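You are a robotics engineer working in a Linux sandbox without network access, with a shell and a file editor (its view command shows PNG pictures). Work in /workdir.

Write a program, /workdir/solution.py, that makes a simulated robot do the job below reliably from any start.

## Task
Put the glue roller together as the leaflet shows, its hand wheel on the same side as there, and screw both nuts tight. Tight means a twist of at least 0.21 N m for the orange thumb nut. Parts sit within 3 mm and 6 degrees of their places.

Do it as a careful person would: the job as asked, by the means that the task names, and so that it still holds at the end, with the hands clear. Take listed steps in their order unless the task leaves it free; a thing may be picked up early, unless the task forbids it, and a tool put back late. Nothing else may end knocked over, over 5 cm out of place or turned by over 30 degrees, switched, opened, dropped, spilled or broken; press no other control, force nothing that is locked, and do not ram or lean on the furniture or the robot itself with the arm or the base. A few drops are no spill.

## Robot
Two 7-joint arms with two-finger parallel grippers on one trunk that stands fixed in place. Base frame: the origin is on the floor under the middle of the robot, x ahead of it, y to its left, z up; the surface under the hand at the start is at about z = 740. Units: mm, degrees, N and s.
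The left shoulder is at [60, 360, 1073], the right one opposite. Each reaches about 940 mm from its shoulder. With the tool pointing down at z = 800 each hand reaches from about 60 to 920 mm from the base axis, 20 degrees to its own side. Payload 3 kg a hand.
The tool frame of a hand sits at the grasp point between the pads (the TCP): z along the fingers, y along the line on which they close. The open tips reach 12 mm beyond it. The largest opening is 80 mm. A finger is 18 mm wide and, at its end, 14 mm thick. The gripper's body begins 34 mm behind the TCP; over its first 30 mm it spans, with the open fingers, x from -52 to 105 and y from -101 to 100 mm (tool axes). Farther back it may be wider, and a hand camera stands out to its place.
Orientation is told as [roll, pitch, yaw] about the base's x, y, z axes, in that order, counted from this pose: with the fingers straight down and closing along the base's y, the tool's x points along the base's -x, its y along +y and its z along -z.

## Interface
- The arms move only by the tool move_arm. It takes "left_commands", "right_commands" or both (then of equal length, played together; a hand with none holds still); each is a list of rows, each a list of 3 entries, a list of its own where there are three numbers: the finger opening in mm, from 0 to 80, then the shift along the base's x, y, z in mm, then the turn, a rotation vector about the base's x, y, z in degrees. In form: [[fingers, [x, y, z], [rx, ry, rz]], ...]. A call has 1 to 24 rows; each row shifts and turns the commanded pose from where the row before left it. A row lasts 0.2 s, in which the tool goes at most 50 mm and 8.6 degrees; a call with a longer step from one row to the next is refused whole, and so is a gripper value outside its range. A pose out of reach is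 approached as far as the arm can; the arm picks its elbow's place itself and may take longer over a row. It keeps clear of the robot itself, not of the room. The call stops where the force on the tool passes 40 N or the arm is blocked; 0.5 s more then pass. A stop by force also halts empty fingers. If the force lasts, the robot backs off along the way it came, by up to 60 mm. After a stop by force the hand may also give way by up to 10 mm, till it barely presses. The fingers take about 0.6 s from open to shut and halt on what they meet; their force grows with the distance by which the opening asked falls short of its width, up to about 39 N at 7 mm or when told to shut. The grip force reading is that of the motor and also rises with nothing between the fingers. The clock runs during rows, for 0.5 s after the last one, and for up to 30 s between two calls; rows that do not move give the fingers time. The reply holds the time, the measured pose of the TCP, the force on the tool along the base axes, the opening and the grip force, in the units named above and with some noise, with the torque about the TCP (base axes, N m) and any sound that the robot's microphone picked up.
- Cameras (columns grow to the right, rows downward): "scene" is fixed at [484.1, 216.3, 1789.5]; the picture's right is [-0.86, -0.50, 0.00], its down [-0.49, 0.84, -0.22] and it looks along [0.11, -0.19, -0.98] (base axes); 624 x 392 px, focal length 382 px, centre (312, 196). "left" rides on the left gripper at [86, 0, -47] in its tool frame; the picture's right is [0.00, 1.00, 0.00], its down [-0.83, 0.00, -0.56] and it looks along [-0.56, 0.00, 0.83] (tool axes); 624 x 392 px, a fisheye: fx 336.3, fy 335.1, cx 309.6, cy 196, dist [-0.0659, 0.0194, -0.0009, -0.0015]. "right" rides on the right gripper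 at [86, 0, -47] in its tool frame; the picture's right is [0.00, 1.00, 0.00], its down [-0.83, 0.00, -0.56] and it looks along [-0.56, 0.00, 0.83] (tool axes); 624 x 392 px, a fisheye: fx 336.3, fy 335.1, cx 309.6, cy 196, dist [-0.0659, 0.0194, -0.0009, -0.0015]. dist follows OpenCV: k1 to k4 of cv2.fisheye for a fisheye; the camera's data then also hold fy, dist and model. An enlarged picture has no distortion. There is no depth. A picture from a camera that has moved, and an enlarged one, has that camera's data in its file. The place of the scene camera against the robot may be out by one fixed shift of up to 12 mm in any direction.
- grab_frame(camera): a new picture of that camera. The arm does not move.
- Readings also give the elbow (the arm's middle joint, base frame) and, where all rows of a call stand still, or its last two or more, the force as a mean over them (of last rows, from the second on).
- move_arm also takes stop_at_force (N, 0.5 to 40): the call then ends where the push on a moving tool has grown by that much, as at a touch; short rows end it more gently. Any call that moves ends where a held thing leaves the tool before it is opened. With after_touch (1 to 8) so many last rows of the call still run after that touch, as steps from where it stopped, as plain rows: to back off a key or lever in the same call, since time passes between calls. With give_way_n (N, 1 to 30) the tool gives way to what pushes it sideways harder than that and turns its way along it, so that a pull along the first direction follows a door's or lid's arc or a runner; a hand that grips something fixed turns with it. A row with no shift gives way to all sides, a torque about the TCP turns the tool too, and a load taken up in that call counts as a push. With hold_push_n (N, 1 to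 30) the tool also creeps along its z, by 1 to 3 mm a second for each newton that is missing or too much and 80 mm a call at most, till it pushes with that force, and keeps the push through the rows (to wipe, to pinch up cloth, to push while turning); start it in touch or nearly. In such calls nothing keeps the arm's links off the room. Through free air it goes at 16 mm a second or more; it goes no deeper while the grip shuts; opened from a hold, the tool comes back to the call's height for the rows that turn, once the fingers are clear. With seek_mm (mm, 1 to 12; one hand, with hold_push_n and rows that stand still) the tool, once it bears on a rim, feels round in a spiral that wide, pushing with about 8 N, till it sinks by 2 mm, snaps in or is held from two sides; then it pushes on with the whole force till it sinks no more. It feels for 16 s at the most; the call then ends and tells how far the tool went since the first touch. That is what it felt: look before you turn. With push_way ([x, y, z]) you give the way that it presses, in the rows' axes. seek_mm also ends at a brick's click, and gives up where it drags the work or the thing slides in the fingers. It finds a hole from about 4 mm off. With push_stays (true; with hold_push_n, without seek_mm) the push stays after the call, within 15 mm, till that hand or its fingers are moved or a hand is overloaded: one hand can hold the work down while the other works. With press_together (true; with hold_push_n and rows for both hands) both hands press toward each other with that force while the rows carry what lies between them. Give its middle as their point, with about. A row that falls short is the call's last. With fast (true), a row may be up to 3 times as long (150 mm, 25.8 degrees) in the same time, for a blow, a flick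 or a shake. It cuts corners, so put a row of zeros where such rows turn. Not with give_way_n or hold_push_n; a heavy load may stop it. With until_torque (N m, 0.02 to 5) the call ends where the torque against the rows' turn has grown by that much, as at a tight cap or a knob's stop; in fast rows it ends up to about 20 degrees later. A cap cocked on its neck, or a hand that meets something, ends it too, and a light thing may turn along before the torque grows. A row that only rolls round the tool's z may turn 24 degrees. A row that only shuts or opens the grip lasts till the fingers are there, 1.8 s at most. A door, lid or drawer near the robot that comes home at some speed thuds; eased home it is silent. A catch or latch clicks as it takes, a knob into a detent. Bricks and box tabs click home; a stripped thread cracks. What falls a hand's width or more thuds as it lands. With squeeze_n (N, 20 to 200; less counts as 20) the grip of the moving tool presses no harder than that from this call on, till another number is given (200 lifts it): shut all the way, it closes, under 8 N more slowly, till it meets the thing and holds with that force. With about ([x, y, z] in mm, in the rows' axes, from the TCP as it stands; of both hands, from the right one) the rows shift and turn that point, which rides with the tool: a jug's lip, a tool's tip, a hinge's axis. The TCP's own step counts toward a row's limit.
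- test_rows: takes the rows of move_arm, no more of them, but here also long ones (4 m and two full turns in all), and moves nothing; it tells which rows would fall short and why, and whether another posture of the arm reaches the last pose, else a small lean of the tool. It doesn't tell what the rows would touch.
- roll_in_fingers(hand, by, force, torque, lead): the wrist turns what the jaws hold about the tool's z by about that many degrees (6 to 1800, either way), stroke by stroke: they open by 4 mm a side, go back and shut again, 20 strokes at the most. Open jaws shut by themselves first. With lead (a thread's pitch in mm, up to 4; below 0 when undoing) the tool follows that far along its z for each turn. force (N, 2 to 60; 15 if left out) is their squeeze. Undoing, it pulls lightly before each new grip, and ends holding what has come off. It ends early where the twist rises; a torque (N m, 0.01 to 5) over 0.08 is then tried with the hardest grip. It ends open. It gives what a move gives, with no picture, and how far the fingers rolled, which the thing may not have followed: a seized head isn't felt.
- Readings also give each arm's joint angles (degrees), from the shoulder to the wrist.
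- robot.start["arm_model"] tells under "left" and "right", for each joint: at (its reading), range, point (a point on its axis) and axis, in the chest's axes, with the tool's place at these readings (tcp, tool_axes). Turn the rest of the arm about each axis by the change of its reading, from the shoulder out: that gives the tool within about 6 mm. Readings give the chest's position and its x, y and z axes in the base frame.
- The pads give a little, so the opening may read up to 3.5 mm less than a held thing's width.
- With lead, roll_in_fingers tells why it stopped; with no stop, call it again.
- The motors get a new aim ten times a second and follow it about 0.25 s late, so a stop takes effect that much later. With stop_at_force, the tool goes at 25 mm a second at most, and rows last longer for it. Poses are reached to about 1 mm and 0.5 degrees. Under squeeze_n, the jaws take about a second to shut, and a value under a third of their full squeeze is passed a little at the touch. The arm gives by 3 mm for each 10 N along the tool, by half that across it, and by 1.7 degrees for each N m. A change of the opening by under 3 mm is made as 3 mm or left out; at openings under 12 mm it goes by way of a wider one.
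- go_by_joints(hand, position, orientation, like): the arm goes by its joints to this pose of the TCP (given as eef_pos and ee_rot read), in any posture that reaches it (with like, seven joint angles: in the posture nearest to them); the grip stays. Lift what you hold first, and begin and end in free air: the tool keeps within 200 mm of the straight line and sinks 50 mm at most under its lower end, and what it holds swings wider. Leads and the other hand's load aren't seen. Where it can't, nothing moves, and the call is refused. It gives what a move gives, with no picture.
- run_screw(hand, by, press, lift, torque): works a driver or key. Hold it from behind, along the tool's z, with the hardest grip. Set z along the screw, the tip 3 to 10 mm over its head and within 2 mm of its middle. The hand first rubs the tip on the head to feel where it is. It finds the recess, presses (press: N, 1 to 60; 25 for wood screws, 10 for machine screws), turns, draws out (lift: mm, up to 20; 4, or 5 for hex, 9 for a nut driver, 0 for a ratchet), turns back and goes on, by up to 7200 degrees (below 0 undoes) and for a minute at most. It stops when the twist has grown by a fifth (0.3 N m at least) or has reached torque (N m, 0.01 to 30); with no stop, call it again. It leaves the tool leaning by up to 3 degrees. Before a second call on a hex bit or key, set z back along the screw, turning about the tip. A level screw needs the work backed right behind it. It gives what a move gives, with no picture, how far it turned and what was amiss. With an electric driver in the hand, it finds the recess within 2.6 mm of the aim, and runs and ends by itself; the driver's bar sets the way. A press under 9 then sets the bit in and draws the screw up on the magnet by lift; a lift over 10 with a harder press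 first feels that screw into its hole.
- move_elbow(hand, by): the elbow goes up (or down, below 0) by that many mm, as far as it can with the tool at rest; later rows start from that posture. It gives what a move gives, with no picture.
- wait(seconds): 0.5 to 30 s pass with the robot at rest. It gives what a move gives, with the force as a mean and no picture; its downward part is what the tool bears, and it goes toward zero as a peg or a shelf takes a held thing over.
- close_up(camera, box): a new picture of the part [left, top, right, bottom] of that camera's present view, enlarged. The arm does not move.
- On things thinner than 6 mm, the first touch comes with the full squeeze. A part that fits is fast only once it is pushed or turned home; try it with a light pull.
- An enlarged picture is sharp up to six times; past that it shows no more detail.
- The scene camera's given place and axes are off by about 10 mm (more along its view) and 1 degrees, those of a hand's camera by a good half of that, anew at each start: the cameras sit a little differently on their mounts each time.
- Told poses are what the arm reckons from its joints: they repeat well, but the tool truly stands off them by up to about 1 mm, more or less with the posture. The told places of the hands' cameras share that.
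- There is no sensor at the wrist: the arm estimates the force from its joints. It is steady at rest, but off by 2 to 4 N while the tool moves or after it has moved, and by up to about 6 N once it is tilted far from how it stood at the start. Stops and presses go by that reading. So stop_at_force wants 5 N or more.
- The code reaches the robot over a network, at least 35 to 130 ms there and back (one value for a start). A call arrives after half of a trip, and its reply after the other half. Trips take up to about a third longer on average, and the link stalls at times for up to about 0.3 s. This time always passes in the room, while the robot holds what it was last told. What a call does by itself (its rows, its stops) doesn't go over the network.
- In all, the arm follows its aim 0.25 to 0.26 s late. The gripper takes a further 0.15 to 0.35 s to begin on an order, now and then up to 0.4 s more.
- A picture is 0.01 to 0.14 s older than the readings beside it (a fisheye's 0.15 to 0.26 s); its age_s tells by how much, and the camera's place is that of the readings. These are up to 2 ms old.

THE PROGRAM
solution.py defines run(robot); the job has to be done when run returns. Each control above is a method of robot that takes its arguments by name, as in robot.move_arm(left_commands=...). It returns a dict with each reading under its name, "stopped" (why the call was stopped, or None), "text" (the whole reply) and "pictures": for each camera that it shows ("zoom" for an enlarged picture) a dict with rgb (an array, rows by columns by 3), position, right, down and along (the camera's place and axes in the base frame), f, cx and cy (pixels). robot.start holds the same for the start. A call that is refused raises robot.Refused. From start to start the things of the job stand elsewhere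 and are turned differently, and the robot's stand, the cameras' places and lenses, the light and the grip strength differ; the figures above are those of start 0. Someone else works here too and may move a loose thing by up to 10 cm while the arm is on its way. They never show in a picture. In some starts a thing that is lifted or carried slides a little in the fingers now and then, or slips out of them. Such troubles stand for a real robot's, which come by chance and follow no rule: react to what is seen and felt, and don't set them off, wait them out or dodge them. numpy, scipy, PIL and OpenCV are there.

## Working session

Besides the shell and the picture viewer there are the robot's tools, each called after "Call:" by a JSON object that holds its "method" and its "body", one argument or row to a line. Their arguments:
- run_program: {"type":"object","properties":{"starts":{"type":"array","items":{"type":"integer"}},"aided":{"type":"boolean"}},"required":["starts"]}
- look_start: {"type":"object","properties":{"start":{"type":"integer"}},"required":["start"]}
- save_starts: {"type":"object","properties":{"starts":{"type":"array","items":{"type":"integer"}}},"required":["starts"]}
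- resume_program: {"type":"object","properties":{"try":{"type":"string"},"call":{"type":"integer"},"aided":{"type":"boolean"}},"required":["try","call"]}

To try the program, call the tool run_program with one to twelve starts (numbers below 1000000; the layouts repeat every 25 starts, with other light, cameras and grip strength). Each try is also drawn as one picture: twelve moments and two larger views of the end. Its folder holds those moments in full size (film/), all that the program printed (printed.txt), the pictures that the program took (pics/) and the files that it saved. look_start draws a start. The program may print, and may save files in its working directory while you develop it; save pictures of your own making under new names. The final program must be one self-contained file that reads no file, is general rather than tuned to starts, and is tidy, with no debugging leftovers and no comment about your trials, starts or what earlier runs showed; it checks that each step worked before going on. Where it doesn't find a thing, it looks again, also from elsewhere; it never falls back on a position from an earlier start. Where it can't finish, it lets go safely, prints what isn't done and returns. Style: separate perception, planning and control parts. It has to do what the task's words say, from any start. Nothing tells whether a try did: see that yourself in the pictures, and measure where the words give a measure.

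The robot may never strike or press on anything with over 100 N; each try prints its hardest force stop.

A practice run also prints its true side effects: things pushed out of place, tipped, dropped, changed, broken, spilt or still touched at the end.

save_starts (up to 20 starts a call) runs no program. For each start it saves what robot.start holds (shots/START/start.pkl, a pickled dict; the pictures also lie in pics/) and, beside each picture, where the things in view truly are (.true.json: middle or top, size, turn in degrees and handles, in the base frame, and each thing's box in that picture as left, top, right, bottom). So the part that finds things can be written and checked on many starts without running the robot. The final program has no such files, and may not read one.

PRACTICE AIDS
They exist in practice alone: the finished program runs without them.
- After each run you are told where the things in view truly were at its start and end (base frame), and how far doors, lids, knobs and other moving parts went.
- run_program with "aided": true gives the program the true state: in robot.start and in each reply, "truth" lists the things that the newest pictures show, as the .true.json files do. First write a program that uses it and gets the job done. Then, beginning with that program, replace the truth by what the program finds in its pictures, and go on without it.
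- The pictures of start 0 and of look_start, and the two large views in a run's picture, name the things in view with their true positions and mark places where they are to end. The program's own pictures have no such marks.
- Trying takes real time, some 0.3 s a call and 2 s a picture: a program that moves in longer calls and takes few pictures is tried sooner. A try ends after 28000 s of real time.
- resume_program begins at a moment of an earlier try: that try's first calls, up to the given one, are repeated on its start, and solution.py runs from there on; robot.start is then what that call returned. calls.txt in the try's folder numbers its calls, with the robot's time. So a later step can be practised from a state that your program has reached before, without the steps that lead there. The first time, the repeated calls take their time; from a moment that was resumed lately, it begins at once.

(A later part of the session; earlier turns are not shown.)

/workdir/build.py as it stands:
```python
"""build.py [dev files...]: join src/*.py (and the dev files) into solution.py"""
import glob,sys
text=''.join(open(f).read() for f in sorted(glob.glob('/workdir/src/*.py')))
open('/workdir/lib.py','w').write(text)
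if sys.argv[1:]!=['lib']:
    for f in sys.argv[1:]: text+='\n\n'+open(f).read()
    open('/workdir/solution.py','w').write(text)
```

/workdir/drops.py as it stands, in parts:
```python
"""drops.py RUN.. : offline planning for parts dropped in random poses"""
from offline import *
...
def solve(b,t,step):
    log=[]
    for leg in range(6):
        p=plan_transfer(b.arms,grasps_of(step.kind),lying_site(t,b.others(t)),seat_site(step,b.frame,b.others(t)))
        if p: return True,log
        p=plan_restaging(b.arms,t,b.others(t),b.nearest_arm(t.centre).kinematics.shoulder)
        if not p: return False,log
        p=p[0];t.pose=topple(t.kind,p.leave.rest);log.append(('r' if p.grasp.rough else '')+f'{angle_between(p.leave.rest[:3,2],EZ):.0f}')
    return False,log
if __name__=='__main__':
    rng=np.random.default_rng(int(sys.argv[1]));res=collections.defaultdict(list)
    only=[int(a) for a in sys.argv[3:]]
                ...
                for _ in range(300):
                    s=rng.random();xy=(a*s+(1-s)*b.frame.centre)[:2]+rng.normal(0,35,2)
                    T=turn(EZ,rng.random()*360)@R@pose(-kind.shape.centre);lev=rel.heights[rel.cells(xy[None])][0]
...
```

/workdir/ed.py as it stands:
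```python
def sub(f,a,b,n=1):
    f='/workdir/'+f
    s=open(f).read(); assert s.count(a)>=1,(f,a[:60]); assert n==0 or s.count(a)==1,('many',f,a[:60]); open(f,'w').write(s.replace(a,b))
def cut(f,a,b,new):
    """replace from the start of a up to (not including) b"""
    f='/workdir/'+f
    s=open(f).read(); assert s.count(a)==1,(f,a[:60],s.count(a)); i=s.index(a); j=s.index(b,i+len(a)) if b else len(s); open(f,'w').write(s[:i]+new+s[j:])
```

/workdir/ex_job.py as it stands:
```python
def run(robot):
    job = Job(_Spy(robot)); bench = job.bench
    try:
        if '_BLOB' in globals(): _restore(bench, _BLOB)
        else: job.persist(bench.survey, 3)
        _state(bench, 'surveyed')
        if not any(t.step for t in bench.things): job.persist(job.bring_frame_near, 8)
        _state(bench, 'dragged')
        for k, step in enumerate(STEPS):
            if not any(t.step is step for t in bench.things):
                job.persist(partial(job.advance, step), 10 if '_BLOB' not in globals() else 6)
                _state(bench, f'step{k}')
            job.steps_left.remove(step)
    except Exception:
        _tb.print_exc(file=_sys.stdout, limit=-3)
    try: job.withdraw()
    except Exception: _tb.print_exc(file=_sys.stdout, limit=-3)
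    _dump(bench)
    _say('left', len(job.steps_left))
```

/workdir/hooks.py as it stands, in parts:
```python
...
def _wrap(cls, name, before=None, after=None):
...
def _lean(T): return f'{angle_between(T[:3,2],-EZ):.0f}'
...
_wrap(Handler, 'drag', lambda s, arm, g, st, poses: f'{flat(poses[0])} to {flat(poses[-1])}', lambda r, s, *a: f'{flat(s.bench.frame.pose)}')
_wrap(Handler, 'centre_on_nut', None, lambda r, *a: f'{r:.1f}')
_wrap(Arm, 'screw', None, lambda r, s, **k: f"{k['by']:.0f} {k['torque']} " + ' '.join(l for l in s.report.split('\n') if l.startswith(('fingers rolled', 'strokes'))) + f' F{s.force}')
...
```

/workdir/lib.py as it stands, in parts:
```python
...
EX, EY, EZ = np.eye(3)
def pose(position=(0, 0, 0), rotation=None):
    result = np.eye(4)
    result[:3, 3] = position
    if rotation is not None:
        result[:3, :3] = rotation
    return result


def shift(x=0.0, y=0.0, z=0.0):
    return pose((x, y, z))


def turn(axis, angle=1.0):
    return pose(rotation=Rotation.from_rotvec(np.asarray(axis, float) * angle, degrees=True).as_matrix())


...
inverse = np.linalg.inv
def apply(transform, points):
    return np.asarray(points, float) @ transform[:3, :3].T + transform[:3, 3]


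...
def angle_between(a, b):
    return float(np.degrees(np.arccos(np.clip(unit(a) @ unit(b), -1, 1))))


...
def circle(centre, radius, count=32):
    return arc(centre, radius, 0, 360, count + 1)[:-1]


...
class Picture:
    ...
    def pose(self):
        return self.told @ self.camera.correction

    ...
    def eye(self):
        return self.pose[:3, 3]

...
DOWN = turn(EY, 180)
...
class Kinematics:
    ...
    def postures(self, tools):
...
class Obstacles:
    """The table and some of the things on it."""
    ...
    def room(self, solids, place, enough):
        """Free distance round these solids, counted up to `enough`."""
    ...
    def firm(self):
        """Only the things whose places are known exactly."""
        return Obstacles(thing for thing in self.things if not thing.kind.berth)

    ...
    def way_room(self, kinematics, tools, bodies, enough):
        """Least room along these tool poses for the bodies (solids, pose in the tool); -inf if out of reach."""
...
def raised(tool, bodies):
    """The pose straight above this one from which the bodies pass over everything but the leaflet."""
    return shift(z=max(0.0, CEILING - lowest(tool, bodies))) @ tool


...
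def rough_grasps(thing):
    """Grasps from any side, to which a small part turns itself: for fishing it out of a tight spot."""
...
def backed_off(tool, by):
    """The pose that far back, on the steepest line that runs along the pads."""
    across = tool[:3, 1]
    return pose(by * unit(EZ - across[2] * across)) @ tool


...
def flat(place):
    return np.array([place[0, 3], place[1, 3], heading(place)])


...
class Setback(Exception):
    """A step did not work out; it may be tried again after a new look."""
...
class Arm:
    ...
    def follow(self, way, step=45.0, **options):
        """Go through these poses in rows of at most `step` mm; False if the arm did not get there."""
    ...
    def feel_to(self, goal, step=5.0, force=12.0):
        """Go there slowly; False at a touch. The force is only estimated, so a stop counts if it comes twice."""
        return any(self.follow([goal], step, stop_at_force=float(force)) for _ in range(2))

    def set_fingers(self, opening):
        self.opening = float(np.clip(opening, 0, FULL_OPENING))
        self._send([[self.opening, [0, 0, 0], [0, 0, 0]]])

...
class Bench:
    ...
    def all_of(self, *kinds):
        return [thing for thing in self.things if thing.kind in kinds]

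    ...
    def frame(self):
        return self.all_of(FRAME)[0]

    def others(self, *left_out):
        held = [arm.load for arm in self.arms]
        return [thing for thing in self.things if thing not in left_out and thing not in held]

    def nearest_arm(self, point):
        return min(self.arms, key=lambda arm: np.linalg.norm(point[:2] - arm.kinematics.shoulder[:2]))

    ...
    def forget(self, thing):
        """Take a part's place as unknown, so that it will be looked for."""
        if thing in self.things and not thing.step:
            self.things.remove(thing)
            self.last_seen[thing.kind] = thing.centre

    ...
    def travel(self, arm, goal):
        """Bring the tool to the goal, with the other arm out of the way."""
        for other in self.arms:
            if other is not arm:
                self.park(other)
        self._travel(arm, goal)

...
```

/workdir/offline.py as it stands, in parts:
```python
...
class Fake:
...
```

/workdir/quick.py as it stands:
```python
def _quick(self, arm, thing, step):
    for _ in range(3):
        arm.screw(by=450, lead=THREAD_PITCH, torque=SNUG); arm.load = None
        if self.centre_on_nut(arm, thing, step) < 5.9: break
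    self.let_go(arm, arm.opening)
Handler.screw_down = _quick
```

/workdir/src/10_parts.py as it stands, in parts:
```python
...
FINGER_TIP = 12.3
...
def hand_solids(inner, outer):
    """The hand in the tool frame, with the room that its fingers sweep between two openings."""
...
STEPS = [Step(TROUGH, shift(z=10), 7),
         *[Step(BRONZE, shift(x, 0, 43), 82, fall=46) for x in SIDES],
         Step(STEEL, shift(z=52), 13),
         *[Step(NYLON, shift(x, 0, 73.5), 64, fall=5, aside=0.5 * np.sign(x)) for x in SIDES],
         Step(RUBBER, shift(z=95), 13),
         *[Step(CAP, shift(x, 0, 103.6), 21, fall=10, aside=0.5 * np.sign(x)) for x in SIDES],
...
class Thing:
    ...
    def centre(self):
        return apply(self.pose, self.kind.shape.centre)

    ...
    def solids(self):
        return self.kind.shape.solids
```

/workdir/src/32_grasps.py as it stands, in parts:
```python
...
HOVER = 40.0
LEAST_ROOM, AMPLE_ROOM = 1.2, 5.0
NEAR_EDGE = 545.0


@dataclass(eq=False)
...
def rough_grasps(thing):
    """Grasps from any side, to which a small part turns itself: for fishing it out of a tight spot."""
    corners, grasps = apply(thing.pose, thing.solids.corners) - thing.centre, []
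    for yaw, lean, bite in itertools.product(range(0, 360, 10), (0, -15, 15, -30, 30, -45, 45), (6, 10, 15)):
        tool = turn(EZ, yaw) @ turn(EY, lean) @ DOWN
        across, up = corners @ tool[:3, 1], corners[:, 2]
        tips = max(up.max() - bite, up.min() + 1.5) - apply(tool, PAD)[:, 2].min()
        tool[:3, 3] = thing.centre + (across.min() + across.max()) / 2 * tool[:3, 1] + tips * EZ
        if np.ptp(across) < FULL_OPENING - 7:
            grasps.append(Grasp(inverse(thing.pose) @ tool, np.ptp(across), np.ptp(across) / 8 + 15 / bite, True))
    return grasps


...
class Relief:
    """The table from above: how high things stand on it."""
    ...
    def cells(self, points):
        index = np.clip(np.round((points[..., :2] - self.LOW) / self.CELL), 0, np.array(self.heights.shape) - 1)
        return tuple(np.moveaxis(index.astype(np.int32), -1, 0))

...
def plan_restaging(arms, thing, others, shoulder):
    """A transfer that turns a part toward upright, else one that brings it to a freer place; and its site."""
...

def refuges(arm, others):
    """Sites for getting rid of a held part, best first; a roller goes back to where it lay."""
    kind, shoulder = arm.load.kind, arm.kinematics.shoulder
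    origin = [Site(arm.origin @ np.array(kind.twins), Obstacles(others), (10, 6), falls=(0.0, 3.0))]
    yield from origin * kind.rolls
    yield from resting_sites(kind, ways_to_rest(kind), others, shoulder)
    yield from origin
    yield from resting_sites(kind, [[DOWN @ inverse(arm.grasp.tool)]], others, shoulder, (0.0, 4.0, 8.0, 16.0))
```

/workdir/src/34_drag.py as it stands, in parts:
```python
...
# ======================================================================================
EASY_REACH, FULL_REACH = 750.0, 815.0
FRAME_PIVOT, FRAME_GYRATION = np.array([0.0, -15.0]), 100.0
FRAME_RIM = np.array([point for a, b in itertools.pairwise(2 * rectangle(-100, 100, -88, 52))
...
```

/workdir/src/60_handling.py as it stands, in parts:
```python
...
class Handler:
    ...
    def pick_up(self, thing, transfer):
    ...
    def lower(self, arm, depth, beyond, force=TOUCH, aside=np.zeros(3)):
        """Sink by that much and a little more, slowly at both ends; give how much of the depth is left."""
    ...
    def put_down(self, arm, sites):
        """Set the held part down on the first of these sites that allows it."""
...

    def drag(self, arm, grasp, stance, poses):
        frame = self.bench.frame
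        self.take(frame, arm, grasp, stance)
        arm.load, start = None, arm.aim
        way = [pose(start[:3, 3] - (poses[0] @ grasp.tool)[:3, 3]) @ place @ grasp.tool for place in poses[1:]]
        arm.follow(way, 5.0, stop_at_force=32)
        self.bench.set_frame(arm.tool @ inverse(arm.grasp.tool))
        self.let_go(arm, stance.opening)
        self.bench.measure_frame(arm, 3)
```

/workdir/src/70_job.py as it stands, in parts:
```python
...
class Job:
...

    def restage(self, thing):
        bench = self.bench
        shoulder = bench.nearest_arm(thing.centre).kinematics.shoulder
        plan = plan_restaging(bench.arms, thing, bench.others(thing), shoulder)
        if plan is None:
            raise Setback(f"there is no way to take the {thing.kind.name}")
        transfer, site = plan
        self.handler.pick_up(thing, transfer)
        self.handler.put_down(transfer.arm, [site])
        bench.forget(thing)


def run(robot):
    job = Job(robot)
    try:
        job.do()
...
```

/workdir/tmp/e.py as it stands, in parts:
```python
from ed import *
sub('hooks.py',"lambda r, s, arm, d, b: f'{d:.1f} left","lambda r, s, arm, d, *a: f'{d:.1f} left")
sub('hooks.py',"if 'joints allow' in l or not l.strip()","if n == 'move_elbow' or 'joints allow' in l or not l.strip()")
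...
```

```bash
cd /workdir && cat > tmp/e1.py <<'E'
from ed import *
sub('src/32_grasps.py','for yaw, lean, bite in itertools.product(range(0, 360, 10), (0, -15, 15, -30, 30, -45, 45), (6, 10, 15)):','for yaw, lean, bite in itertools.product(range(0, 360, 10), range(-60, 61, 12), (6, 10, 15)):')
sub('drops.py','s=rng.random();','s=rng.random()**2;')
E
./py tmp/e1.py && python3 build.py lib && (./py drops.py 2 3 2 5 0 > tmp/d1.txt & ./py drops.py 2 3 8 10 12 > tmp/d2.txt; wait; cat tmp/d1.txt tmp/d2.txt)
```

```text
{'frame': 60, 'glue trough': 796, 'bronze bearing': 1466, 'steel roller': 66, 'nylon bearing': 1422, 'rubber roller': 40, 'blue cap': 1458, 'bridge bar': 1201, 'thumb nut': 172, 'feed table': 1253}
bronze bearing [1. 0. 0.] ok1 ok1 ok(r90,21) ok2 ok1 ok2 ok1 ok1 ok1
bronze bearing [0. 1. 0.] ok1 ok1 ok1 NO()@[ -2 -45] ok1 ok0 ok1 ok0 ok0
bronze bearing [0. 0. 1.] ok0 ok(r0) ok1 ok0 ok1 ok0 ok0 ok0 ok0
bronze bearing [ 0.  0. -1.] ok2 ok2 ok2 ok2 ok2 ok2 ok1 ok2 ok1
nylon bearing [1. 0. 0.] ok1 ok2 ok(r90,0) ok1 ok(r90,0) ok1 ok(r90,0) ok2 ok1
nylon bearing [0. 1. 0.] ok1 ok1 ok1 ok1 NO()@[  5 -52] ok1 ok1 ok0 ok(r90)
nylon bearing [0. 0. 1.] ok0 ok1 ok0 ok0 ok0 ok0 ok0 ok1 ok0
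glue trough [1. 0. 0.] ok1 ok1 ok1 ok1 ok1 ok1 ok1 ok1 ok1
glue trough [0. 1. 0.] ok1 ok1 ok1 ok1 ok1 ok1 ok1 ok1 ok1
glue trough [0. 0. 1.] ok0 ok0 ok0 NO()@[ 213 -104] ok0 ok0 ok0 ok0 ok1
glue trough [ 0.  0. -1.] ok2 ok2 ok1 ok1 ok2 NO(180,180,180,180,180,180)@[213 -85] ok1 NO(180,180,180,180,180,180)@[  15 -259] ok1
{'frame': 60, 'glue trough': 796, 'bronze bearing': 1466, 'steel roller': 66, 'nylon bearing': 1422, 'rubber roller': 40, 'blue cap': 1458, 'bridge bar': 1201, 'thumb nut': 172, 'feed table': 1253}
blue cap [1. 0. 0.] ok2 ok1 ok(r90,22) ok(r90,22) ok2 ok(r90,0) ok1 ok1 ok1
blue cap [0. 1. 0.] ok2 ok2 ok2 ok2 ok1 ok1 NO()@[ 14 -55] ok0 ok1
blue cap [0. 0. 1.] NO()@[  8 -71] ok1 ok(r0) ok0 ok0 NO()@[  0 -72] ok1 ok0 ok1
blue cap [ 0.  0. -1.] ok2 NO()@[-75 -54] ok2 ok2 ok2 NO()@[  9 -63] ok1 ok1 ok1
bridge bar [1. 0. 0.] ok1 ok1 ok1 ok1 ok1 ok1 ok1 ok1 ok1
bridge bar [0. 1. 0.] ok1 ok1 ok1 ok1 ok(r90,37) ok1 ok1 ok0 ok0
bridge bar [0. 0. 1.] ok0 ok0 ok0 ok0 ok0 ok0 NO()@[-19 -74]t16 ok0 ok0
thumb nut [1.  0.3 0. ] ok1 ok(r90,27) ok1 ok1 ok1 ok1 ok1 ok(r90,27) ok2
thumb nut [0.6 0.4 0.7] ok1 ok1 ok1 ok1 ok0 ok1 ok0 ok0 ok0
thumb nut [0. 0. 1.] ok0 ok0 ok0 ok0 ok0 ok0 ok0 ok0 NO()@[ 12 -46]t36
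thumb nut [ 0.  0. -1.] ok2 ok2 ok2 ok2 ok2 ok2 ok2 ok(r180,105,27)t18 NO()@[63 48]t19
```

```bash
cd /workdir && cat > tmp/t1.py <<'E'
from drops import *
for run in ('027_start0','027_start2','027_start4'):
  r=Run(run)
  for k,xy in ((8,(5,-65)),(12,(5,-55)),(8,(-75,-54)),(12,(63,48))):
    step=STEPS[k];kind=step.kind;st=r.log['states'][f'step{k-1}']
    b=Bench(Fake(r.start));b.things=[Thing(KINDS[n],T,STEPS[j] if j is not None else None) for n,T,j in st['things']]
    t=[t for t in b.all_of(kind) if not t.step][0]
    t.pose=b.frame.pose@shift(*xy,10-kind.shape.solids.low[2])@turn(EZ,25)
    O=Obstacles(b.others(t));out=[]
    for g in rough_grasps(t):
        tool=t.pose@g.tool;room=O.room(hand_solids(round(g.width),round(g.width+7)),tool,5)
        if room>0: out.append((room,[float(a.kinematics.postures([tool]).cost[0]) for a in b.arms],(inverse(b.frame.pose)@tool)[:3,2].round(1),[round(O.way_room(a.kinematics,[tool,backed_off(tool,12),backed_off(tool,40)],[(hand_solids(round(g.width),round(g.width+7)),np.eye(4))],5),1) for a in b.arms]))
    print(run,flat(b.frame.pose).round(),kind.name,xy,len(out),sum(np.isfinite(min(o[1])) for o in out),sum(max(o[3])>1.2 for o in out))
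    for o in sorted(out,key=lambda o:-o[0])[:2]: print('    ',o)
E
./py tmp/t1.py
```

```text
027_start0 [660.  69. 121.] blue cap (5, -65) 0 0 0
027_start0 [659.  68. 121.] thumb nut (5, -55) 0 0 0
027_start0 [660.  69. 121.] blue cap (-75, -54) 3 0 0
     (0.6879663467407227, [inf, inf], array([ 0.3,  0.3, -0.9]), [-inf, -inf])
     (0.28339481353759766, [inf, inf], array([ 0.5,  0.4, -0.8]), [-inf, -inf])
027_start0 [659.  68. 121.] thumb nut (63, 48) 19 13 6
     (3.6463565826416016, [0.0, inf], array([-0. , -0.9, -0.5]), [3.4, -inf])
     (3.4557504653930664, [0.0, inf], array([-0. , -0.9, -0.5]), [3.4, -inf])
027_start2 [650.  48. 112.] blue cap (5, -65) 0 0 0
027_start2 [650.  48. 112.] thumb nut (5, -55) 0 0 0
027_start2 [650.  48. 112.] blue cap (-75, -54) 2 0 0
     (0.5061769485473633, [inf, inf], array([ 0.3,  0.2, -0.9]), [-inf, -inf])
     (0.06015777587890625, [inf, inf], array([ 0.3,  0.3, -0.9]), [-inf, -inf])
027_start2 [650.  48. 112.] thumb nut (63, 48) 22 13 4
     (3.834585189819336, [0.0, inf], array([-0. , -0.9, -0.5]), [3.3, -inf])
     (3.6243581771850586, [0.0, inf], array([-0. , -0.9, -0.5]), [3.2, -inf])
027_start4 [ 658.  -41. -178.] blue cap (5, -65) 0 0 0
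027_start4 [ 658.  -41. -179.] thumb nut (5, -55) 0 0 0
027_start4 [ 658.  -41. -178.] blue cap (-75, -54) 1 1 0
     (0.5790433883666992, [1.5170958120231042, inf], array([ 0.3,  0.3, -0.9]), [0.6, -inf])
027_start4 [ 658.  -41. -179.] thumb nut (63, 48) 3 3 0
     (0.73382568359375, [0.45648301113787204, 0.13760093192416686], array([-0.1, -0.6, -0.8]), [0.7, 0.7])
     (0.5844573974609375, [1.5452034507860595, 9.209043670307807e-06], array([-0. , -0.6, -0.8]), [0.6, 0.6])
```

```bash
cd /workdir && cat > tmp/e1.py <<'E'
from ed import *
sub('src/32_grasps.py','range(-60, 61, 12)','range(-48, 49, 12)')
sub('src/32_grasps.py','''def refuges(''','''def ways_into_the_open(thing, obstacles, shoulder):
    """Level moves that take a part away from tall things, or nearer to the arm, best first."""
    relief = Relief(obstacles.things)
    margins = relief.margins((relief.heights >= 0) & (relief.heights < 12))

    def merit(move):
        spot = thing.centre + move
        return min(margins[relief.cells(spot)], 80) - max(np.linalg.norm((spot - shoulder)[:2]) - EASY_REACH, 0)

    def room(move):
        return obstacles.firm.room(thing.solids, pose(move + 3 * EZ) @ thing.pose, 2)

    least, present, moves = room(np.zeros(3)) - 1, merit(np.zeros(3)), []
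    for x, y in circle((0, 0), 10, 24):
        moves += itertools.takewhile(lambda move: room(move) > least, np.arange(1, 9)[:, None] * (x, y, 0))
    return sorted((move for move in moves if merit(move) > present + 5), key=merit, reverse=True)


def plan_raking(arms, thing, others, shoulder):
    """An arm, the pose in which its shut fingers press on a part, and the move that draws the part out."""
    obstacles, bodies = Obstacles(others), [(hand_solids(0, 0), np.eye(4))]
    top = np.r_[thing.centre[:2], apply(thing.pose, thing.solids.corners)[:, 2].max()]
    stances = []
    for lean, yaw, arm in itertools.product((0, -15, 15, -30, 30, -45, 45), range(0, 360, 15), arms):
        tool = pose(top) @ turn(EZ, yaw) @ turn(EY, lean) @ DOWN @ shift(-9 * np.sign(lean), 0, -FINGER_TIP)
        way = [shift(z=-2) @ tool, shift(z=15) @ tool, raised(tool, bodies)]
        if obstacles.way_room(arm.kinematics, way, bodies, 3) > 2:
            stances.append((arm, tool))
    for move, (arm, tool) in itertools.product(ways_into_the_open(thing, obstacles, shoulder)[:40], stances[:25]):
        way = [pose(share * move - 2 * EZ) @ tool for share in (1, 0.75, 0.5, 0.25)]
        if obstacles.way_room(arm.kinematics, [raised(way[0], bodies)] + way, bodies, 3) > 2:
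            return arm, tool, move
    return None


def refuges(''')
cut('src/70_job.py','    def restage','def run','''    def restage(self, thing):
        bench, handler = self.bench, self.handler
        setting = bench.arms, thing, bench.others(thing), bench.nearest_arm(thing.centre).kinematics.shoulder
        if plan := plan_restaging(*setting):
            transfer, site = plan
            handler.pick_up(thing, transfer)
            handler.put_down(transfer.arm, [site])
        elif plan := plan_raking(*setting):
            handler.rake(thing, *plan)
        else:
            raise Setback(f"there is no way to take the {thing.kind.name}")
        bench.forget(thing)


''')
sub('src/60_handling.py','''    def drag(self''','''    def rake(self, thing, arm, tool, move):
        """Press the shut fingers lightly on a part and draw it along."""
        arm.set_fingers(0)
        self.bench.travel(arm, shift(z=15) @ tool)
        self.lower(arm, 15.0, 2.0)
        arm.follow([pose(move) @ arm.aim], 4, stop_at_force=20)
        thing.pose = pose(move) @ thing.pose
        arm.feel_to(shift(z=HOVER) @ arm.aim)

    def drag(self''')
sub('src/34_drag.py','EASY_REACH, FULL_REACH = 750.0, 815.0\n','')
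sub('src/32_grasps.py','NEAR_EDGE = 545.0\n','NEAR_EDGE = 545.0\nEASY_REACH, FULL_REACH = 750.0, 815.0\n')
sub('drops.py',"        if not p: return False,log\n","""        if not p:
            p=plan_raking(b.arms,t,b.others(t),b.nearest_arm(t.centre).kinematics.shoulder)
            if not p: return False,log
            t.pose=pose(p[2])@t.pose;log.append(f'rake{np.linalg.norm(p[2]):.0f}/{angle_between(p[1][:3,2],-EZ):.0f}');continue
""")
sub('hooks.py',"_wrap(Handler, 'centre_on_nut'","_wrap(Handler, 'rake', lambda s, t, arm, tool, move: f'{t.kind.name} {t.centre} {move} lean {_lean(tool)}')\n_wrap(Handler, 'centre_on_nut'")
E
./py tmp/e1.py && python3 build.py lib && cat > tmp/t1.py <<'E'
from drops import *
print(apply(turn(EY,30)@DOWN,[(-9,0,12.3),(9,0,12.3)]))
for run in ('027_start0','027_start2','027_start4'):
  r=Run(run)
  for k,xy in ((8,(5,-65)),(12,(5,-50)),(8,(-75,-54)),(12,(63,48)),(10,(0,-72)),(2,(0,-45))):
    step=STEPS[k];kind=step.kind;st=r.log['states'][f'step{k-1}']
    b=Bench(Fake(r.start));b.things=[Thing(KINDS[n],T,STEPS[j] if j is not None else None) for n,T,j in st['things']]
    t=[t for t in b.all_of(kind) if not t.step][0]
    t.pose=b.frame.pose@shift(*xy,10-kind.shape.solids.low[2])@turn(EZ,70);t0=time.time()
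    print(run,kind.name,xy,solve(b,t,step),f'{time.time()-t0:.0f}s')
E
./py tmp/t1.py
```

```text
[[  1.64   0.   -15.15]
 [-13.94   0.    -6.15]]
027_start0 blue cap (5, -65) (True, ['rake70/15']) 16s
027_start0 thumb nut (5, -50) (True, ['rake60/30']) 22s
027_start0 blue cap (-75, -54) (False, []) 11s
027_start0 thumb nut (63, 48) (True, ['0']) 1s
027_start0 bridge bar (0, -72) (False, []) 13s
027_start0 bronze bearing (0, -45) (False, []) 17s
027_start2 blue cap (5, -65) (True, ['rake80/15']) 13s
027_start2 thumb nut (5, -50) (False, []) 21s
027_start2 blue cap (-75, -54) (True, ['rake80/30']) 11s
027_start2 thumb nut (63, 48) (True, ['0']) 1s
027_start2 bridge bar (0, -72) (False, []) 10s
027_start2 bronze bearing (0, -45) (False, []) 12s
027_start4 blue cap (5, -65) (True, ['0']) 3s
027_start4 thumb nut (5, -50) (True, ['rake80/30']) 34s
027_start4 blue cap (-75, -54) (True, ['rake80/30', '0']) 13s
027_start4 thumb nut (63, 48) (True, ['0']) 1s
027_start4 bridge bar (0, -72) (False, []) 18s
027_start4 bronze bearing (0, -45) (True, ['rake80/45']) 21s
```

```bash
cd /workdir && sed -i 's/shift(-9 \* np.sign(lean), 0, -FINGER_TIP)/shift(9 * np.sign(lean), 0, -FINGER_TIP)/; s/(0, -15, 15, -30, 30, -45, 45), range(0, 360, 15), arms/(0, -15, 15, -30, 30, -42, 42, -52, 52), range(0, 360, 15), arms/' src/32_grasps.py && python3 build.py lib && cat >> tmp/t1.py <<'E'
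    O=Obstacles(b.others(t));print('     ',len(ways_into_the_open(t,O,b.nearest_arm(t.centre).kinematics.shoulder)),flat(b.frame.pose).round())
E
./py tmp/t1.py
```

```text
[[  1.64   0.   -15.15]
 [-13.94   0.    -6.15]]
027_start0 blue cap (5, -65) (True, ['rake80/42']) 17s
      0 [660.  69. 121.]
027_start0 thumb nut (5, -50) (False, []) 23s
      38 [659.  68. 121.]
027_start0 blue cap (-75, -54) (False, []) 12s
      6 [660.  69. 121.]
027_start0 thumb nut (63, 48) (True, ['0']) 1s
      18 [659.  68. 121.]
027_start0 bridge bar (0, -72) (True, ['rake80/30']) 18s
      54 [660.  69. 121.]
027_start0 bronze bearing (0, -45) (False, []) 20s
      45 [659.  68. 121.]
027_start2 blue cap (5, -65) (True, ['rake80/30']) 15s
      76 [650.  48. 112.]
027_start2 thumb nut (5, -50) (False, []) 21s
      42 [650.  48. 112.]
027_start2 blue cap (-75, -54) (True, ['rake80/42']) 12s
      0 [650.  48. 112.]
027_start2 thumb nut (63, 48) (True, ['0']) 1s
      0 [650.  48. 112.]
027_start2 bridge bar (0, -72) (True, ['rake80/30']) 14s
      61 [650.  48. 112.]
027_start2 bronze bearing (0, -45) (False, []) 16s
      43 [649.  48. 112.]
027_start4 blue cap (5, -65) (True, ['0']) 3s
      16 [ 658.  -41. -178.]
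027_start4 thumb nut (5, -50) (True, ['rake80/42']) 39s
      50 [ 658.  -41. -179.]
027_start4 blue cap (-75, -54) (True, ['rake80/30', '0']) 15s
      16 [ 658.  -41. -178.]
027_start4 thumb nut (63, 48) (True, ['0']) 1s
      0 [ 658.  -41. -179.]
027_start4 bridge bar (0, -72) (True, ['rake80/30']) 18s
      0 [ 658.  -41. -178.]
027_start4 bronze bearing (0, -45) (True, ['rake80/52']) 19s
      49 [ 658.  -41. -178.]
```

```bash
cd /workdir && python3 build.py hooks.py quick.py ex_job.py && cat summ.py
```

```text
"""summ.py RUN : short account of each try of a run"""
import sys,glob,re
for d in sorted(glob.glob(f'/workdir/runs/{sys.argv[1]}*'),key=lambda d:int(d.split('start')[-1])):
    L=open(d+'/log.txt').read().split('\n');out=[];n=0;low={};last='';step='survey'
    for l in L:
        m=re.match(r'\[(\d+) (\d+)s r(\d+)\] +(.*)',l);t=m.group(4) if m else l.strip()
        if m: call,real=m.group(1),m.group(3)
        if t.startswith('STATE'): step=t[6:]
        if t.startswith('take ') and '->' not in t: last=t.split(' [')[0][5:]
        if t.startswith('misfit'): n+=1
        if t.startswith('line_up'):
            if n>4: out.append(f'{call}:lineup{n}({last})')
            n=0
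        if b:=re.match(r'best (.*?) p\[(\d+)\] ([\d.]+)',t):
            if float(b.group(3))<0.55: low.setdefault(b.group(1),[]).append(f'p{b.group(2)}:{b.group(3)}')
        if b:=re.match(r'lower -> ([\d.]+) left ([-\d.]+)',t):
            if float(b.group(2))>1.7 and last!='thumb nut': out.append(f'{call}:stuck {last} {b.group(2)}/{b.group(1)}')
        if t.startswith('put_down') and '->' not in t: out.append(f'{call}:down({last})')
        if t.startswith('drag ->'): out.append('drag')
        if t.startswith('inspect') and 'False' in t: out.append(f'{call}:UNSEATED {last}')
        if t.startswith('UNWIND'): out.append('unwind')
        if t.startswith('Setback'): out.append(f'{call}:!{t[9:]}')
        if 'Error' in t or 'Hopeless:' in t: out.append('!!'+t)
        if t.startswith('TEXT') or t.startswith('STOPPED') and 'touch' not in t and 'twist' not in t: out.append(f'{call}:{t[:110]}')
        if re.match(r'left \d',t): out.append(t)
    print(d.split('/')[-1],f'calls {call} real {real}',step,'|',' ; '.join(out),'| low',' '.join(f"{k} {','.join(v[:4])}" for k,v in low.items()))
```

Call:
{"method": "run_program", "body": {
  "starts": [7,8,9,10,11,12]
}}

```text
start 7: the program ran to its end; ended at 1801 s after 1135 calls; force stops 0; side effects: none; picture: runs/028_start7/film.png
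truly, at the start (base frame, mm): glue roller frame middle [759.0, 0.0, 804.0], turned -160.0 degrees; glue trough middle [580.0, 327.0, 763.0], turned -73.0 degrees; steel glue roller middle [865.0, 337.0, 769.0], turned 23.0 degrees; rubber pressure roller middle [709.0, 314.0, 772.0], turned -89.0 degrees; bronze bottom bearing middle [700.0, -202.0, 757.0], turned -81.0 degrees; tall nylon bearing middle [766.0, -149.0, 769.0], turned 32.0 degrees; blue cap bearing middle [780.0, -287.0, 757.0], turned -67.0 degrees; bridge bar middle [864.0, -223.0, 744.0], turned 29.0 degrees; bronze bottom bearing middle [540.0, -236.0, 749.0], turned -15.0 degrees; tall nylon bearing middle [796.0, -209.0, 769.0], turned -90.0 degrees; blue cap bearing middle [708.0, -268.0, 757.0], turned 35.0 degrees; bridge bar middle [673.0, -335.0, 752.0], turned -148.0 degrees; feed table middle [620.0, -178.0, 760.0], turned -90.0 degrees; orange thumb nut middle [551.0, -312.0, 748.0], turned 128.0 degrees; orange thumb nut middle [570.0, -369.0, 749.0], turned 51.0 degrees; roller board middle [708.0, 304.0, 761.0], turned -89.0 degrees
truly, at the end (base frame, mm): glue roller frame middle [675.0, 31.0, 804.0], turned 134.0 degrees; glue trough middle [662.0, 18.0, 765.0], turned -46.0 degrees; steel glue roller middle [653.0, 27.0, 792.0], turned 134.0 degrees; rubber pressure roller middle [662.0, 18.0, 835.0], turned -46.0 degrees; bronze bottom bearing middle [712.0, -34.0, 783.0], turned -46.0 degrees; tall nylon bearing middle [711.0, -34.0, 813.0], turned 134.0 degrees; blue cap bearing middle [612.0, 70.0, 844.0], turned -46.0 degrees; bridge bar middle [613.0, 70.0, 857.0], turned -46.0 degrees; bronze bottom bearing middle [612.0, 70.0, 783.0], turned -46.0 degrees;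 tall nylon bearing middle [612.0, 71.0, 813.0], turned -46.0 degrees; blue cap bearing middle [712.0, -34.0, 844.0], turned -46.0 degrees; bridge bar middle [712.0, -34.0, 857.0], turned -46.0 degrees; feed table middle [704.0, 58.0, 817.0], turned 134.0 degrees; orange thumb nut middle [697.0, -48.0, 874.0], turned 29.0 degrees; orange thumb nut middle [597.0, 56.0, 873.0], turned 97.0 degrees

start 8: the program ran to its end; ended at 1625 s after 959 calls; force stops 0; side effects: none; picture: runs/028_start8/film.png
truly, at the start (base frame, mm): glue roller frame middle [740.0, -22.0, 804.0], turned -93.0 degrees; glue trough middle [600.0, 332.0, 763.0], turned 121.0 degrees; steel glue roller middle [845.0, 281.0, 769.0], turned 152.0 degrees; rubber pressure roller middle [710.0, 260.0, 772.0], turned -90.0 degrees; bronze bottom bearing middle [752.0, -232.0, 757.0], turned -179.0 degrees; tall nylon bearing middle [851.0, -77.0, 761.0], turned -150.0 degrees; blue cap bearing middle [856.0, -254.0, 749.0], turned -161.0 degrees; bridge bar middle [728.0, -379.0, 752.0], turned 9.0 degrees; bronze bottom bearing middle [638.0, -407.0, 757.0], turned 177.0 degrees; tall nylon bearing middle [696.0, -279.0, 769.0], turned -144.0 degrees; blue cap bearing middle [784.0, -351.0, 757.0], turned -168.0 degrees; bridge bar middle [683.0, -383.0, 752.0], turned 7.0 degrees; feed table middle [569.0, -202.0, 759.0], turned 129.0 degrees; orange thumb nut middle [589.0, -422.0, 756.0], turned 68.0 degrees; orange thumb nut middle [538.0, -308.0, 748.0], turned -159.0 degrees; roller board middle [708.0, 250.0, 761.0], turned -90.0 degrees
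truly, at the end (base frame, mm): glue roller frame middle [681.0, -20.0, 804.0], turned -64.0 degrees; glue trough middle [697.0, -12.0, 765.0], turned 116.0 degrees; steel glue roller middle [704.0, -25.0, 792.0], turned -64.0 degrees; rubber pressure roller middle [698.0, -12.0, 835.0], turned -64.0 degrees; bronze bottom bearing middle [667.0, 52.0, 783.0], turned 116.0 degrees; tall nylon bearing middle [729.0, -78.0, 813.0], turned -64.0 degrees; blue cap bearing middle [729.0, -78.0, 844.0], turned -65.0 degrees; bridge bar middle [666.0, 52.0, 857.0], turned 115.0 degrees; bronze bottom bearing middle [729.0, -77.0, 783.0], turned 115.0 degrees; tall nylon bearing middle [666.0, 53.0, 813.0], turned 115.0 degrees; blue cap bearing middle [666.0, 52.0, 844.0], turned 116.0 degrees; bridge bar middle [729.0, -78.0, 857.0], turned -64.0 degrees; feed table middle [646.0, -37.0, 817.0], turned -65.0 degrees; orange thumb nut middle [685.0, 61.0, 874.0], turned 77.0 degrees; orange thumb nut middle [747.0, -68.0, 874.0], turned -79.0 degrees

start 9: the program ran to its end; ended at 1500 s after 850 calls; force stops 0; side effects: none; picture: runs/028_start9/film.png
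truly, at the start (base frame, mm): glue roller frame middle [794.0, -79.0, 804.0], turned 157.0 degrees; glue trough middle [663.0, 233.0, 763.0], turned 99.0 degrees; steel glue roller middle [834.0, 177.0, 778.0], turned -92.0 degrees; rubber pressure roller middle [746.0, 192.0, 772.0], turned -92.0 degrees; bronze bottom bearing middle [840.0, -451.0, 757.0], turned 139.0 degrees; tall nylon bearing middle [863.0, -263.0, 769.0], turned 175.0 degrees; blue cap bearing middle [842.0, -383.0, 757.0], turned 103.0 degrees; bridge bar middle [772.0, -337.0, 752.0], turned -152.0 degrees; bronze bottom bearing middle [839.0, -322.0, 757.0], turned -174.0 degrees; tall nylon bearing middle [927.0, -405.0, 761.0], turned 24.0 degrees; blue cap bearing middle [696.0, -388.0, 757.0], turned -134.0 degrees; bridge bar middle [672.0, -458.0, 752.0], turned 116.0 degrees; feed table middle [649.0, -256.0, 760.0], turned -34.0 degrees; orange thumb nut middle [597.0, -387.0, 748.0], turned -52.0 degrees; orange thumb nut middle [880.0, -313.0, 756.0], turned -88.0 degrees; bearing board middle [758.0, -340.0, 744.0], turned -90.0 degrees
truly, at the end (base frame, mm): glue roller frame middle [681.0, -54.0, 804.0], turned 165.0 degrees; glue trough middle [677.0, -72.0, 765.0], turned 165.0 degrees; steel glue roller middle [664.0, -68.0, 792.0], turned 165.0 degrees; rubber pressure roller middle [677.0, -71.0, 835.0], turned 165.0 degrees; bronze bottom bearing middle [746.0, -90.0, 783.0], turned 165.0 degrees; tall nylon bearing middle [746.0, -90.0, 813.0], turned -15.0 degrees; blue cap bearing middle [746.0, -89.0, 844.0], turned 165.0 degrees; bridge bar middle [746.0, -89.0, 857.0], turned -15.0 degrees; bronze bottom bearing middle [607.0, -53.0, 783.0], turned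 165.0 degrees; tall nylon bearing middle [607.0, -53.0, 813.0], turned 165.0 degrees; blue cap bearing middle [607.0, -53.0, 844.0], turned -15.0 degrees; bridge bar middle [607.0, -52.0, 857.0], turned 165.0 degrees; feed table middle [692.0, -15.0, 817.0], turned 165.0 degrees; orange thumb nut middle [741.0, -109.0, 874.0], turned -120.0 degrees; orange thumb nut middle [602.0, -73.0, 874.0], turned 173.0 degrees; base unit drawer middle [250.0, 691.0, 739.0], slid to 0.0 (shut 0.0, open 445.0)
truly, parts that move: base unit drawer slides from 0 (shut) to 445 (open) mm: 0 at the start, 0 to 0 on the way, 0 at the end

start 10: the program ran to its end; ended at 1808 s after 1049 calls; force stops 0; side effects: none; picture: runs/028_start10/film.png
truly, at the start (base frame, mm): glue roller frame middle [746.0, -38.0, 804.0], turned -93.0 degrees; glue trough middle [621.0, 350.0, 763.0], turned -135.0 degrees; steel glue roller middle [805.0, 252.0, 778.0], turned -94.0 degrees; rubber pressure roller middle [718.0, 270.0, 772.0], turned -94.0 degrees; bronze bottom bearing middle [684.0, -249.0, 757.0], turned 119.0 degrees; tall nylon bearing middle [857.0, -61.0, 761.0], turned 43.0 degrees; blue cap bearing middle [857.0, -248.0, 750.0], turned 4.0 degrees; bridge bar middle [729.0, -322.0, 752.0], turned -123.0 degrees; bronze bottom bearing middle [566.0, -344.0, 753.0], turned -167.0 degrees; tall nylon bearing middle [778.0, -247.0, 769.0], turned -143.0 degrees; blue cap bearing middle [878.0, -353.0, 749.0], turned 76.0 degrees; bridge bar middle [713.0, -383.0, 752.0], turned -90.0 degrees; feed table middle [620.0, -228.0, 760.0], turned -90.0 degrees; orange thumb nut middle [620.0, -330.0, 756.0], turned -90.0 degrees; orange thumb nut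 middle [597.0, -423.0, 752.0], turned -16.0 degrees; roller board middle [715.0, 260.0, 761.0], turned -94.0 degrees
truly, at the end (base frame, mm): glue roller frame middle [675.0, -9.0, 804.0], turned -62.0 degrees; glue trough middle [692.0, -1.0, 765.0], turned -62.0 degrees; steel glue roller middle [697.0, -12.0, 792.0], turned -61.0 degrees; rubber pressure roller middle [718.0, 270.0, 772.0], turned -94.0 degrees; bronze bottom bearing middle [657.0, 63.0, 783.0], turned -62.0 degrees; tall nylon bearing middle [680.0, -257.0, 758.0], turned -162.0 degrees; blue cap bearing middle [857.0, -248.0, 750.0], turned 4.0 degrees; bridge bar middle [729.0, -322.0, 752.0], turned -123.0 degrees; bronze bottom bearing middle [725.0, -64.0, 783.0], turned -61.0 degrees; tall nylon bearing middle [657.0, 63.0, 813.0], turned -61.0 degrees; blue cap bearing middle [878.0, -353.0, 749.0], turned 76.0 degrees; bridge bar middle [713.0, -383.0, 752.0], turned -90.0 degrees; feed table middle [615.0, -219.0, 760.0], turned -87.0 degrees; orange thumb nut middle [620.0, -330.0, 756.0], turned -90.0 degrees; orange thumb nut middle [597.0, -423.0, 752.0], turned -16.0 degrees
truly, parts that move: base unit drawer slides from 0 (shut) to 445 (open) mm: 0 at the start, 0 to 0 on the way, 0 at the end

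start 11: the program ran to its end; ended at 1170 s after 723 calls; force stops 0; side effects: none; picture: runs/028_start11/film.png
truly, at the start (base frame, mm): glue roller frame middle [740.0, -27.0, 804.0], turned -95.0 degrees; glue trough middle [574.0, 283.0, 763.0], turned 41.0 degrees; steel glue roller middle [800.0, 250.0, 778.0], turned -87.0 degrees; rubber pressure roller middle [712.0, 259.0, 772.0], turned -87.0 degrees; bronze bottom bearing middle [565.0, -193.0, 749.0], turned -171.0 degrees; tall nylon bearing middle [864.0, -99.0, 761.0], turned 167.0 degrees; blue cap bearing middle [837.0, -240.0, 757.0], turned -157.0 degrees; bridge bar middle [581.0, -412.0, 752.0], turned -168.0 degrees; bronze bottom bearing middle [713.0, -259.0, 757.0], turned -90.0 degrees; tall nylon bearing middle [871.0, -347.0, 761.0], turned -117.0 degrees; blue cap bearing middle [738.0, -302.0, 757.0], turned -175.0 degrees; bridge bar middle [541.0, -287.0, 744.0], turned 162.0 degrees; feed table middle [620.0, -228.0, 760.0], turned -90.0 degrees; orange thumb nut middle [620.0, -330.0, 756.0], turned -90.0 degrees; orange thumb nut middle [651.0, -402.0, 756.0], turned -70.0 degrees; roller board middle [710.0, 248.0, 761.0], turned -87.0 degrees
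truly, at the end (base frame, mm): glue roller frame middle [682.0, -24.0, 804.0], turned -66.0 degrees; glue trough middle [698.0, -16.0, 765.0], turned 114.0 degrees; steel glue roller middle [704.0, -28.0, 792.0], turned -66.0 degrees; rubber pressure roller middle [699.0, -17.0, 835.0], turned -66.0 degrees; bronze bottom bearing middle [728.0, -83.0, 783.0], turned -66.0 degrees; tall nylon bearing middle [728.0, -83.0, 813.0], turned 114.0 degrees; blue cap bearing middle [728.0, -83.0, 844.0], turned 114.0 degrees; bridge bar middle [670.0, 48.0, 857.0], turned -66.0 degrees; bronze bottom bearing middle [670.0, 49.0, 783.0], turned -66.0 degrees; tall nylon bearing middle [670.0, 49.0, 813.0], turned -66.0 degrees; blue cap bearing middle [670.0, 49.0, 844.0], turned 114.0 degrees; bridge bar middle [728.0, -83.0, 857.0], turned 114.0 degrees; feed table middle [646.0, -40.0, 817.0], turned -67.0 degrees; orange thumb nut middle [747.0, -74.0, 874.0], turned 10.0 degrees; orange thumb nut middle [689.0, 57.0, 874.0], turned 31.0 degrees

start 12: the program ran to its end; ended at 1244 s after 724 calls; force stops 0; side effects: none; picture: runs/028_start12/film.png
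truly, at the start (base frame, mm): glue roller frame middle [749.0, -8.0, 804.0], turned -104.0 degrees; glue trough middle [545.0, 367.0, 761.0], turned 113.0 degrees; steel glue roller middle [825.0, 340.0, 769.0], turned -145.0 degrees; rubber pressure roller middle [685.0, 296.0, 772.0], turned -93.0 degrees; bronze bottom bearing middle [713.0, -197.0, 757.0], turned -90.0 degrees; tall nylon bearing middle [768.0, -174.0, 769.0], turned 155.0 degrees; blue cap bearing middle [856.0, -274.0, 749.0], turned 150.0 degrees; bridge bar middle [783.0, -256.0, 752.0], turned 43.0 degrees; bronze bottom bearing middle [754.0, -335.0, 757.0], turned -48.0 degrees; tall nylon bearing middle [676.0, -401.0, 769.0], turned -135.0 degrees; blue cap bearing middle [811.0, -319.0, 757.0], turned 2.0 degrees; bridge bar middle [877.0, -355.0, 744.0], turned -93.0 degrees; feed table middle [612.0, -252.0, 760.0], turned 159.0 degrees; orange thumb nut middle [669.0, -336.0, 756.0], turned -178.0 degrees; orange thumb nut middle [566.0, -406.0, 751.0], turned 71.0 degrees; bearing board middle [708.0, -290.0, 744.0], turned -90.0 degrees
truly, at the end (base frame, mm): glue roller frame middle [667.0, -6.0, 804.0], turned -65.0 degrees; glue trough middle [683.0, 1.0, 765.0], turned 116.0 degrees; steel glue roller middle [689.0, -10.0, 792.0], turned -64.0 degrees; rubber pressure roller middle [684.0, 1.0, 835.0], turned -64.0 degrees; bronze bottom bearing middle [652.0, 67.0, 783.0], turned -64.0 degrees; tall nylon bearing middle [652.0, 67.0, 813.0], turned 115.0 degrees; blue cap bearing middle [714.0, -64.0, 844.0], turned 116.0 degrees; bridge bar middle [652.0, 66.0, 857.0], turned -65.0 degrees; bronze bottom bearing middle [714.0, -63.0, 783.0], turned -64.0 degrees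; tall nylon bearing middle [714.0, -63.0, 813.0], turned 116.0 degrees; blue cap bearing middle [652.0, 67.0, 844.0], turned -64.0 degrees; bridge bar middle [714.0, -63.0, 857.0], turned -65.0 degrees; feed table middle [631.0, -23.0, 817.0], turned -64.0 degrees; orange thumb nut middle [671.0, 76.0, 874.0], turned 100.0 degrees; orange thumb nut middle [732.0, -54.0, 874.0], turned -147.0 degrees
```

```bash
cd /workdir; python3 summ.py 028 | cut -c1-1500
```

```text
028_start7 calls 1135 real 1532 step13 | drag ; drag ; drag ; drag ; drag ; 645:lineup5(bridge bar) ; 695:down(thumb nut) ; 789:stuck feed table 6.4/8.9 ; 817:!the feed table could not be lined up. ; 817:down(feed table) ; 878:lineup12(feed table) ; 880:stuck feed table 6.2/8.4 ; 904:lineup6(feed table) ; 907:stuck feed table 5.4/8.2 ; 927:lineup5(feed table) ; 929:stuck feed table 5.7/8.6 ; 947:stuck feed table 5.6/8.4 ; 947:!the feed table sticks on its way in. ; 949:down(feed table) ; 1009:stuck feed table 6.0/9.2 ; 1027:stuck feed table 6.2/8.7 ; 1047:lineup5(feed table) ; 1049:stuck feed table 6.1/8.8 ; 1077:!the feed table could not be lined up. ; 1077:down(feed table) ; 1126:lineup9(feed table) ; left 0 | low frame p180:0.54,p181:0.52
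028_start8 calls 959 real 1283 step13 | drag ; 372:down(steel roller) ; 373:STOPPED move_arm stopped in row 4 (left hand): the held thing left the tool; the commanded pose is now the mea ; 373:!the left arm was stopped on its way: stopped in row 4 (left hand): the held thing left the tool; the commanded pose is now the measured one. ; 412:!the steel roller can't go in as it is held. ; 412:down(steel roller) ; 490:STOPPED move_arm stopped in row 4 (right hand): the held thing left the tool; the commanded pose is now the me ; 490:!the nylon bearing did not come up. ; 566:down(nylon bearing) ; 689:down(blue cap) ; 888:STOPPED move_arm stopped in row 4 (left hand): the held thing left the tool; the commanded pose is now the mea ; 888:!the feed table did not come up. ; left 0 | low 
028_start9 calls 850 real 1229 step13 | drag ; drag ; 262:!the bronze bearing is not where it was. ; 362:down(nylon bearing) ; 428:down(nylon bearing) ; 687:down(thumb nut) ; 735:!no free way leads there. ; 775:!the feed table can't go in as it is held. ; 775:down(feed table) ; 832:lineup5(feed table) ; 834:stuck feed table 6.3/9.0 ; left 0 | low bronze bearing p70:0.05 feed table p160:0.44
028_start10 calls 1049 real 1263 step4 | drag ; 265:down(bronze bearing) ; 272:stuck bronze bearing 6.8/15.0 ; 397:down(nylon bearing) ; 404:stuck nylon bearing 7.4/15.0 ; 448:down(nylon bearing) ; 454:stuck nylon bearing 8.1/15.0 ; 653:!the fingers met something on their way to the nylon bearing. ; 683:!the fingers met something on their way to the nylon bearing. ; 721:!the fingers met something on their way to the nylon bearing. ; 801:!the fingers met something on their way to the nylon bearing. ; 844:!the fingers met something on their way to the nylon bearing. ; 917:!the fingers met something on their way to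 the nylon bearing. ; 1010:!the fingers met something on their way to the nylon bearing. ; 1045:!the fingers met something on their way to the nylon bearing. ; !!<run_path>.Hopeless: too many tries ; left 9 | low 
028_start11 calls 723 real 1015 step13 | drag ; 213:stuck glue trough 2.6/7.1 ; 298:lineup5(bronze bearing) ; 385:down(nylon bearing) ; 558:lineup5(bridge bar) ; 566:UNSEATED bridge bar ; left 0 | low 
028_start12 calls 724 real 1004 step13 | drag ; drag ; 270:lineup5(bronze bearing) ; 315:lineup6(bronze bearing) ; 486:down(blue cap) ; 644:down(thumb nut) ; left 0 | low 
```

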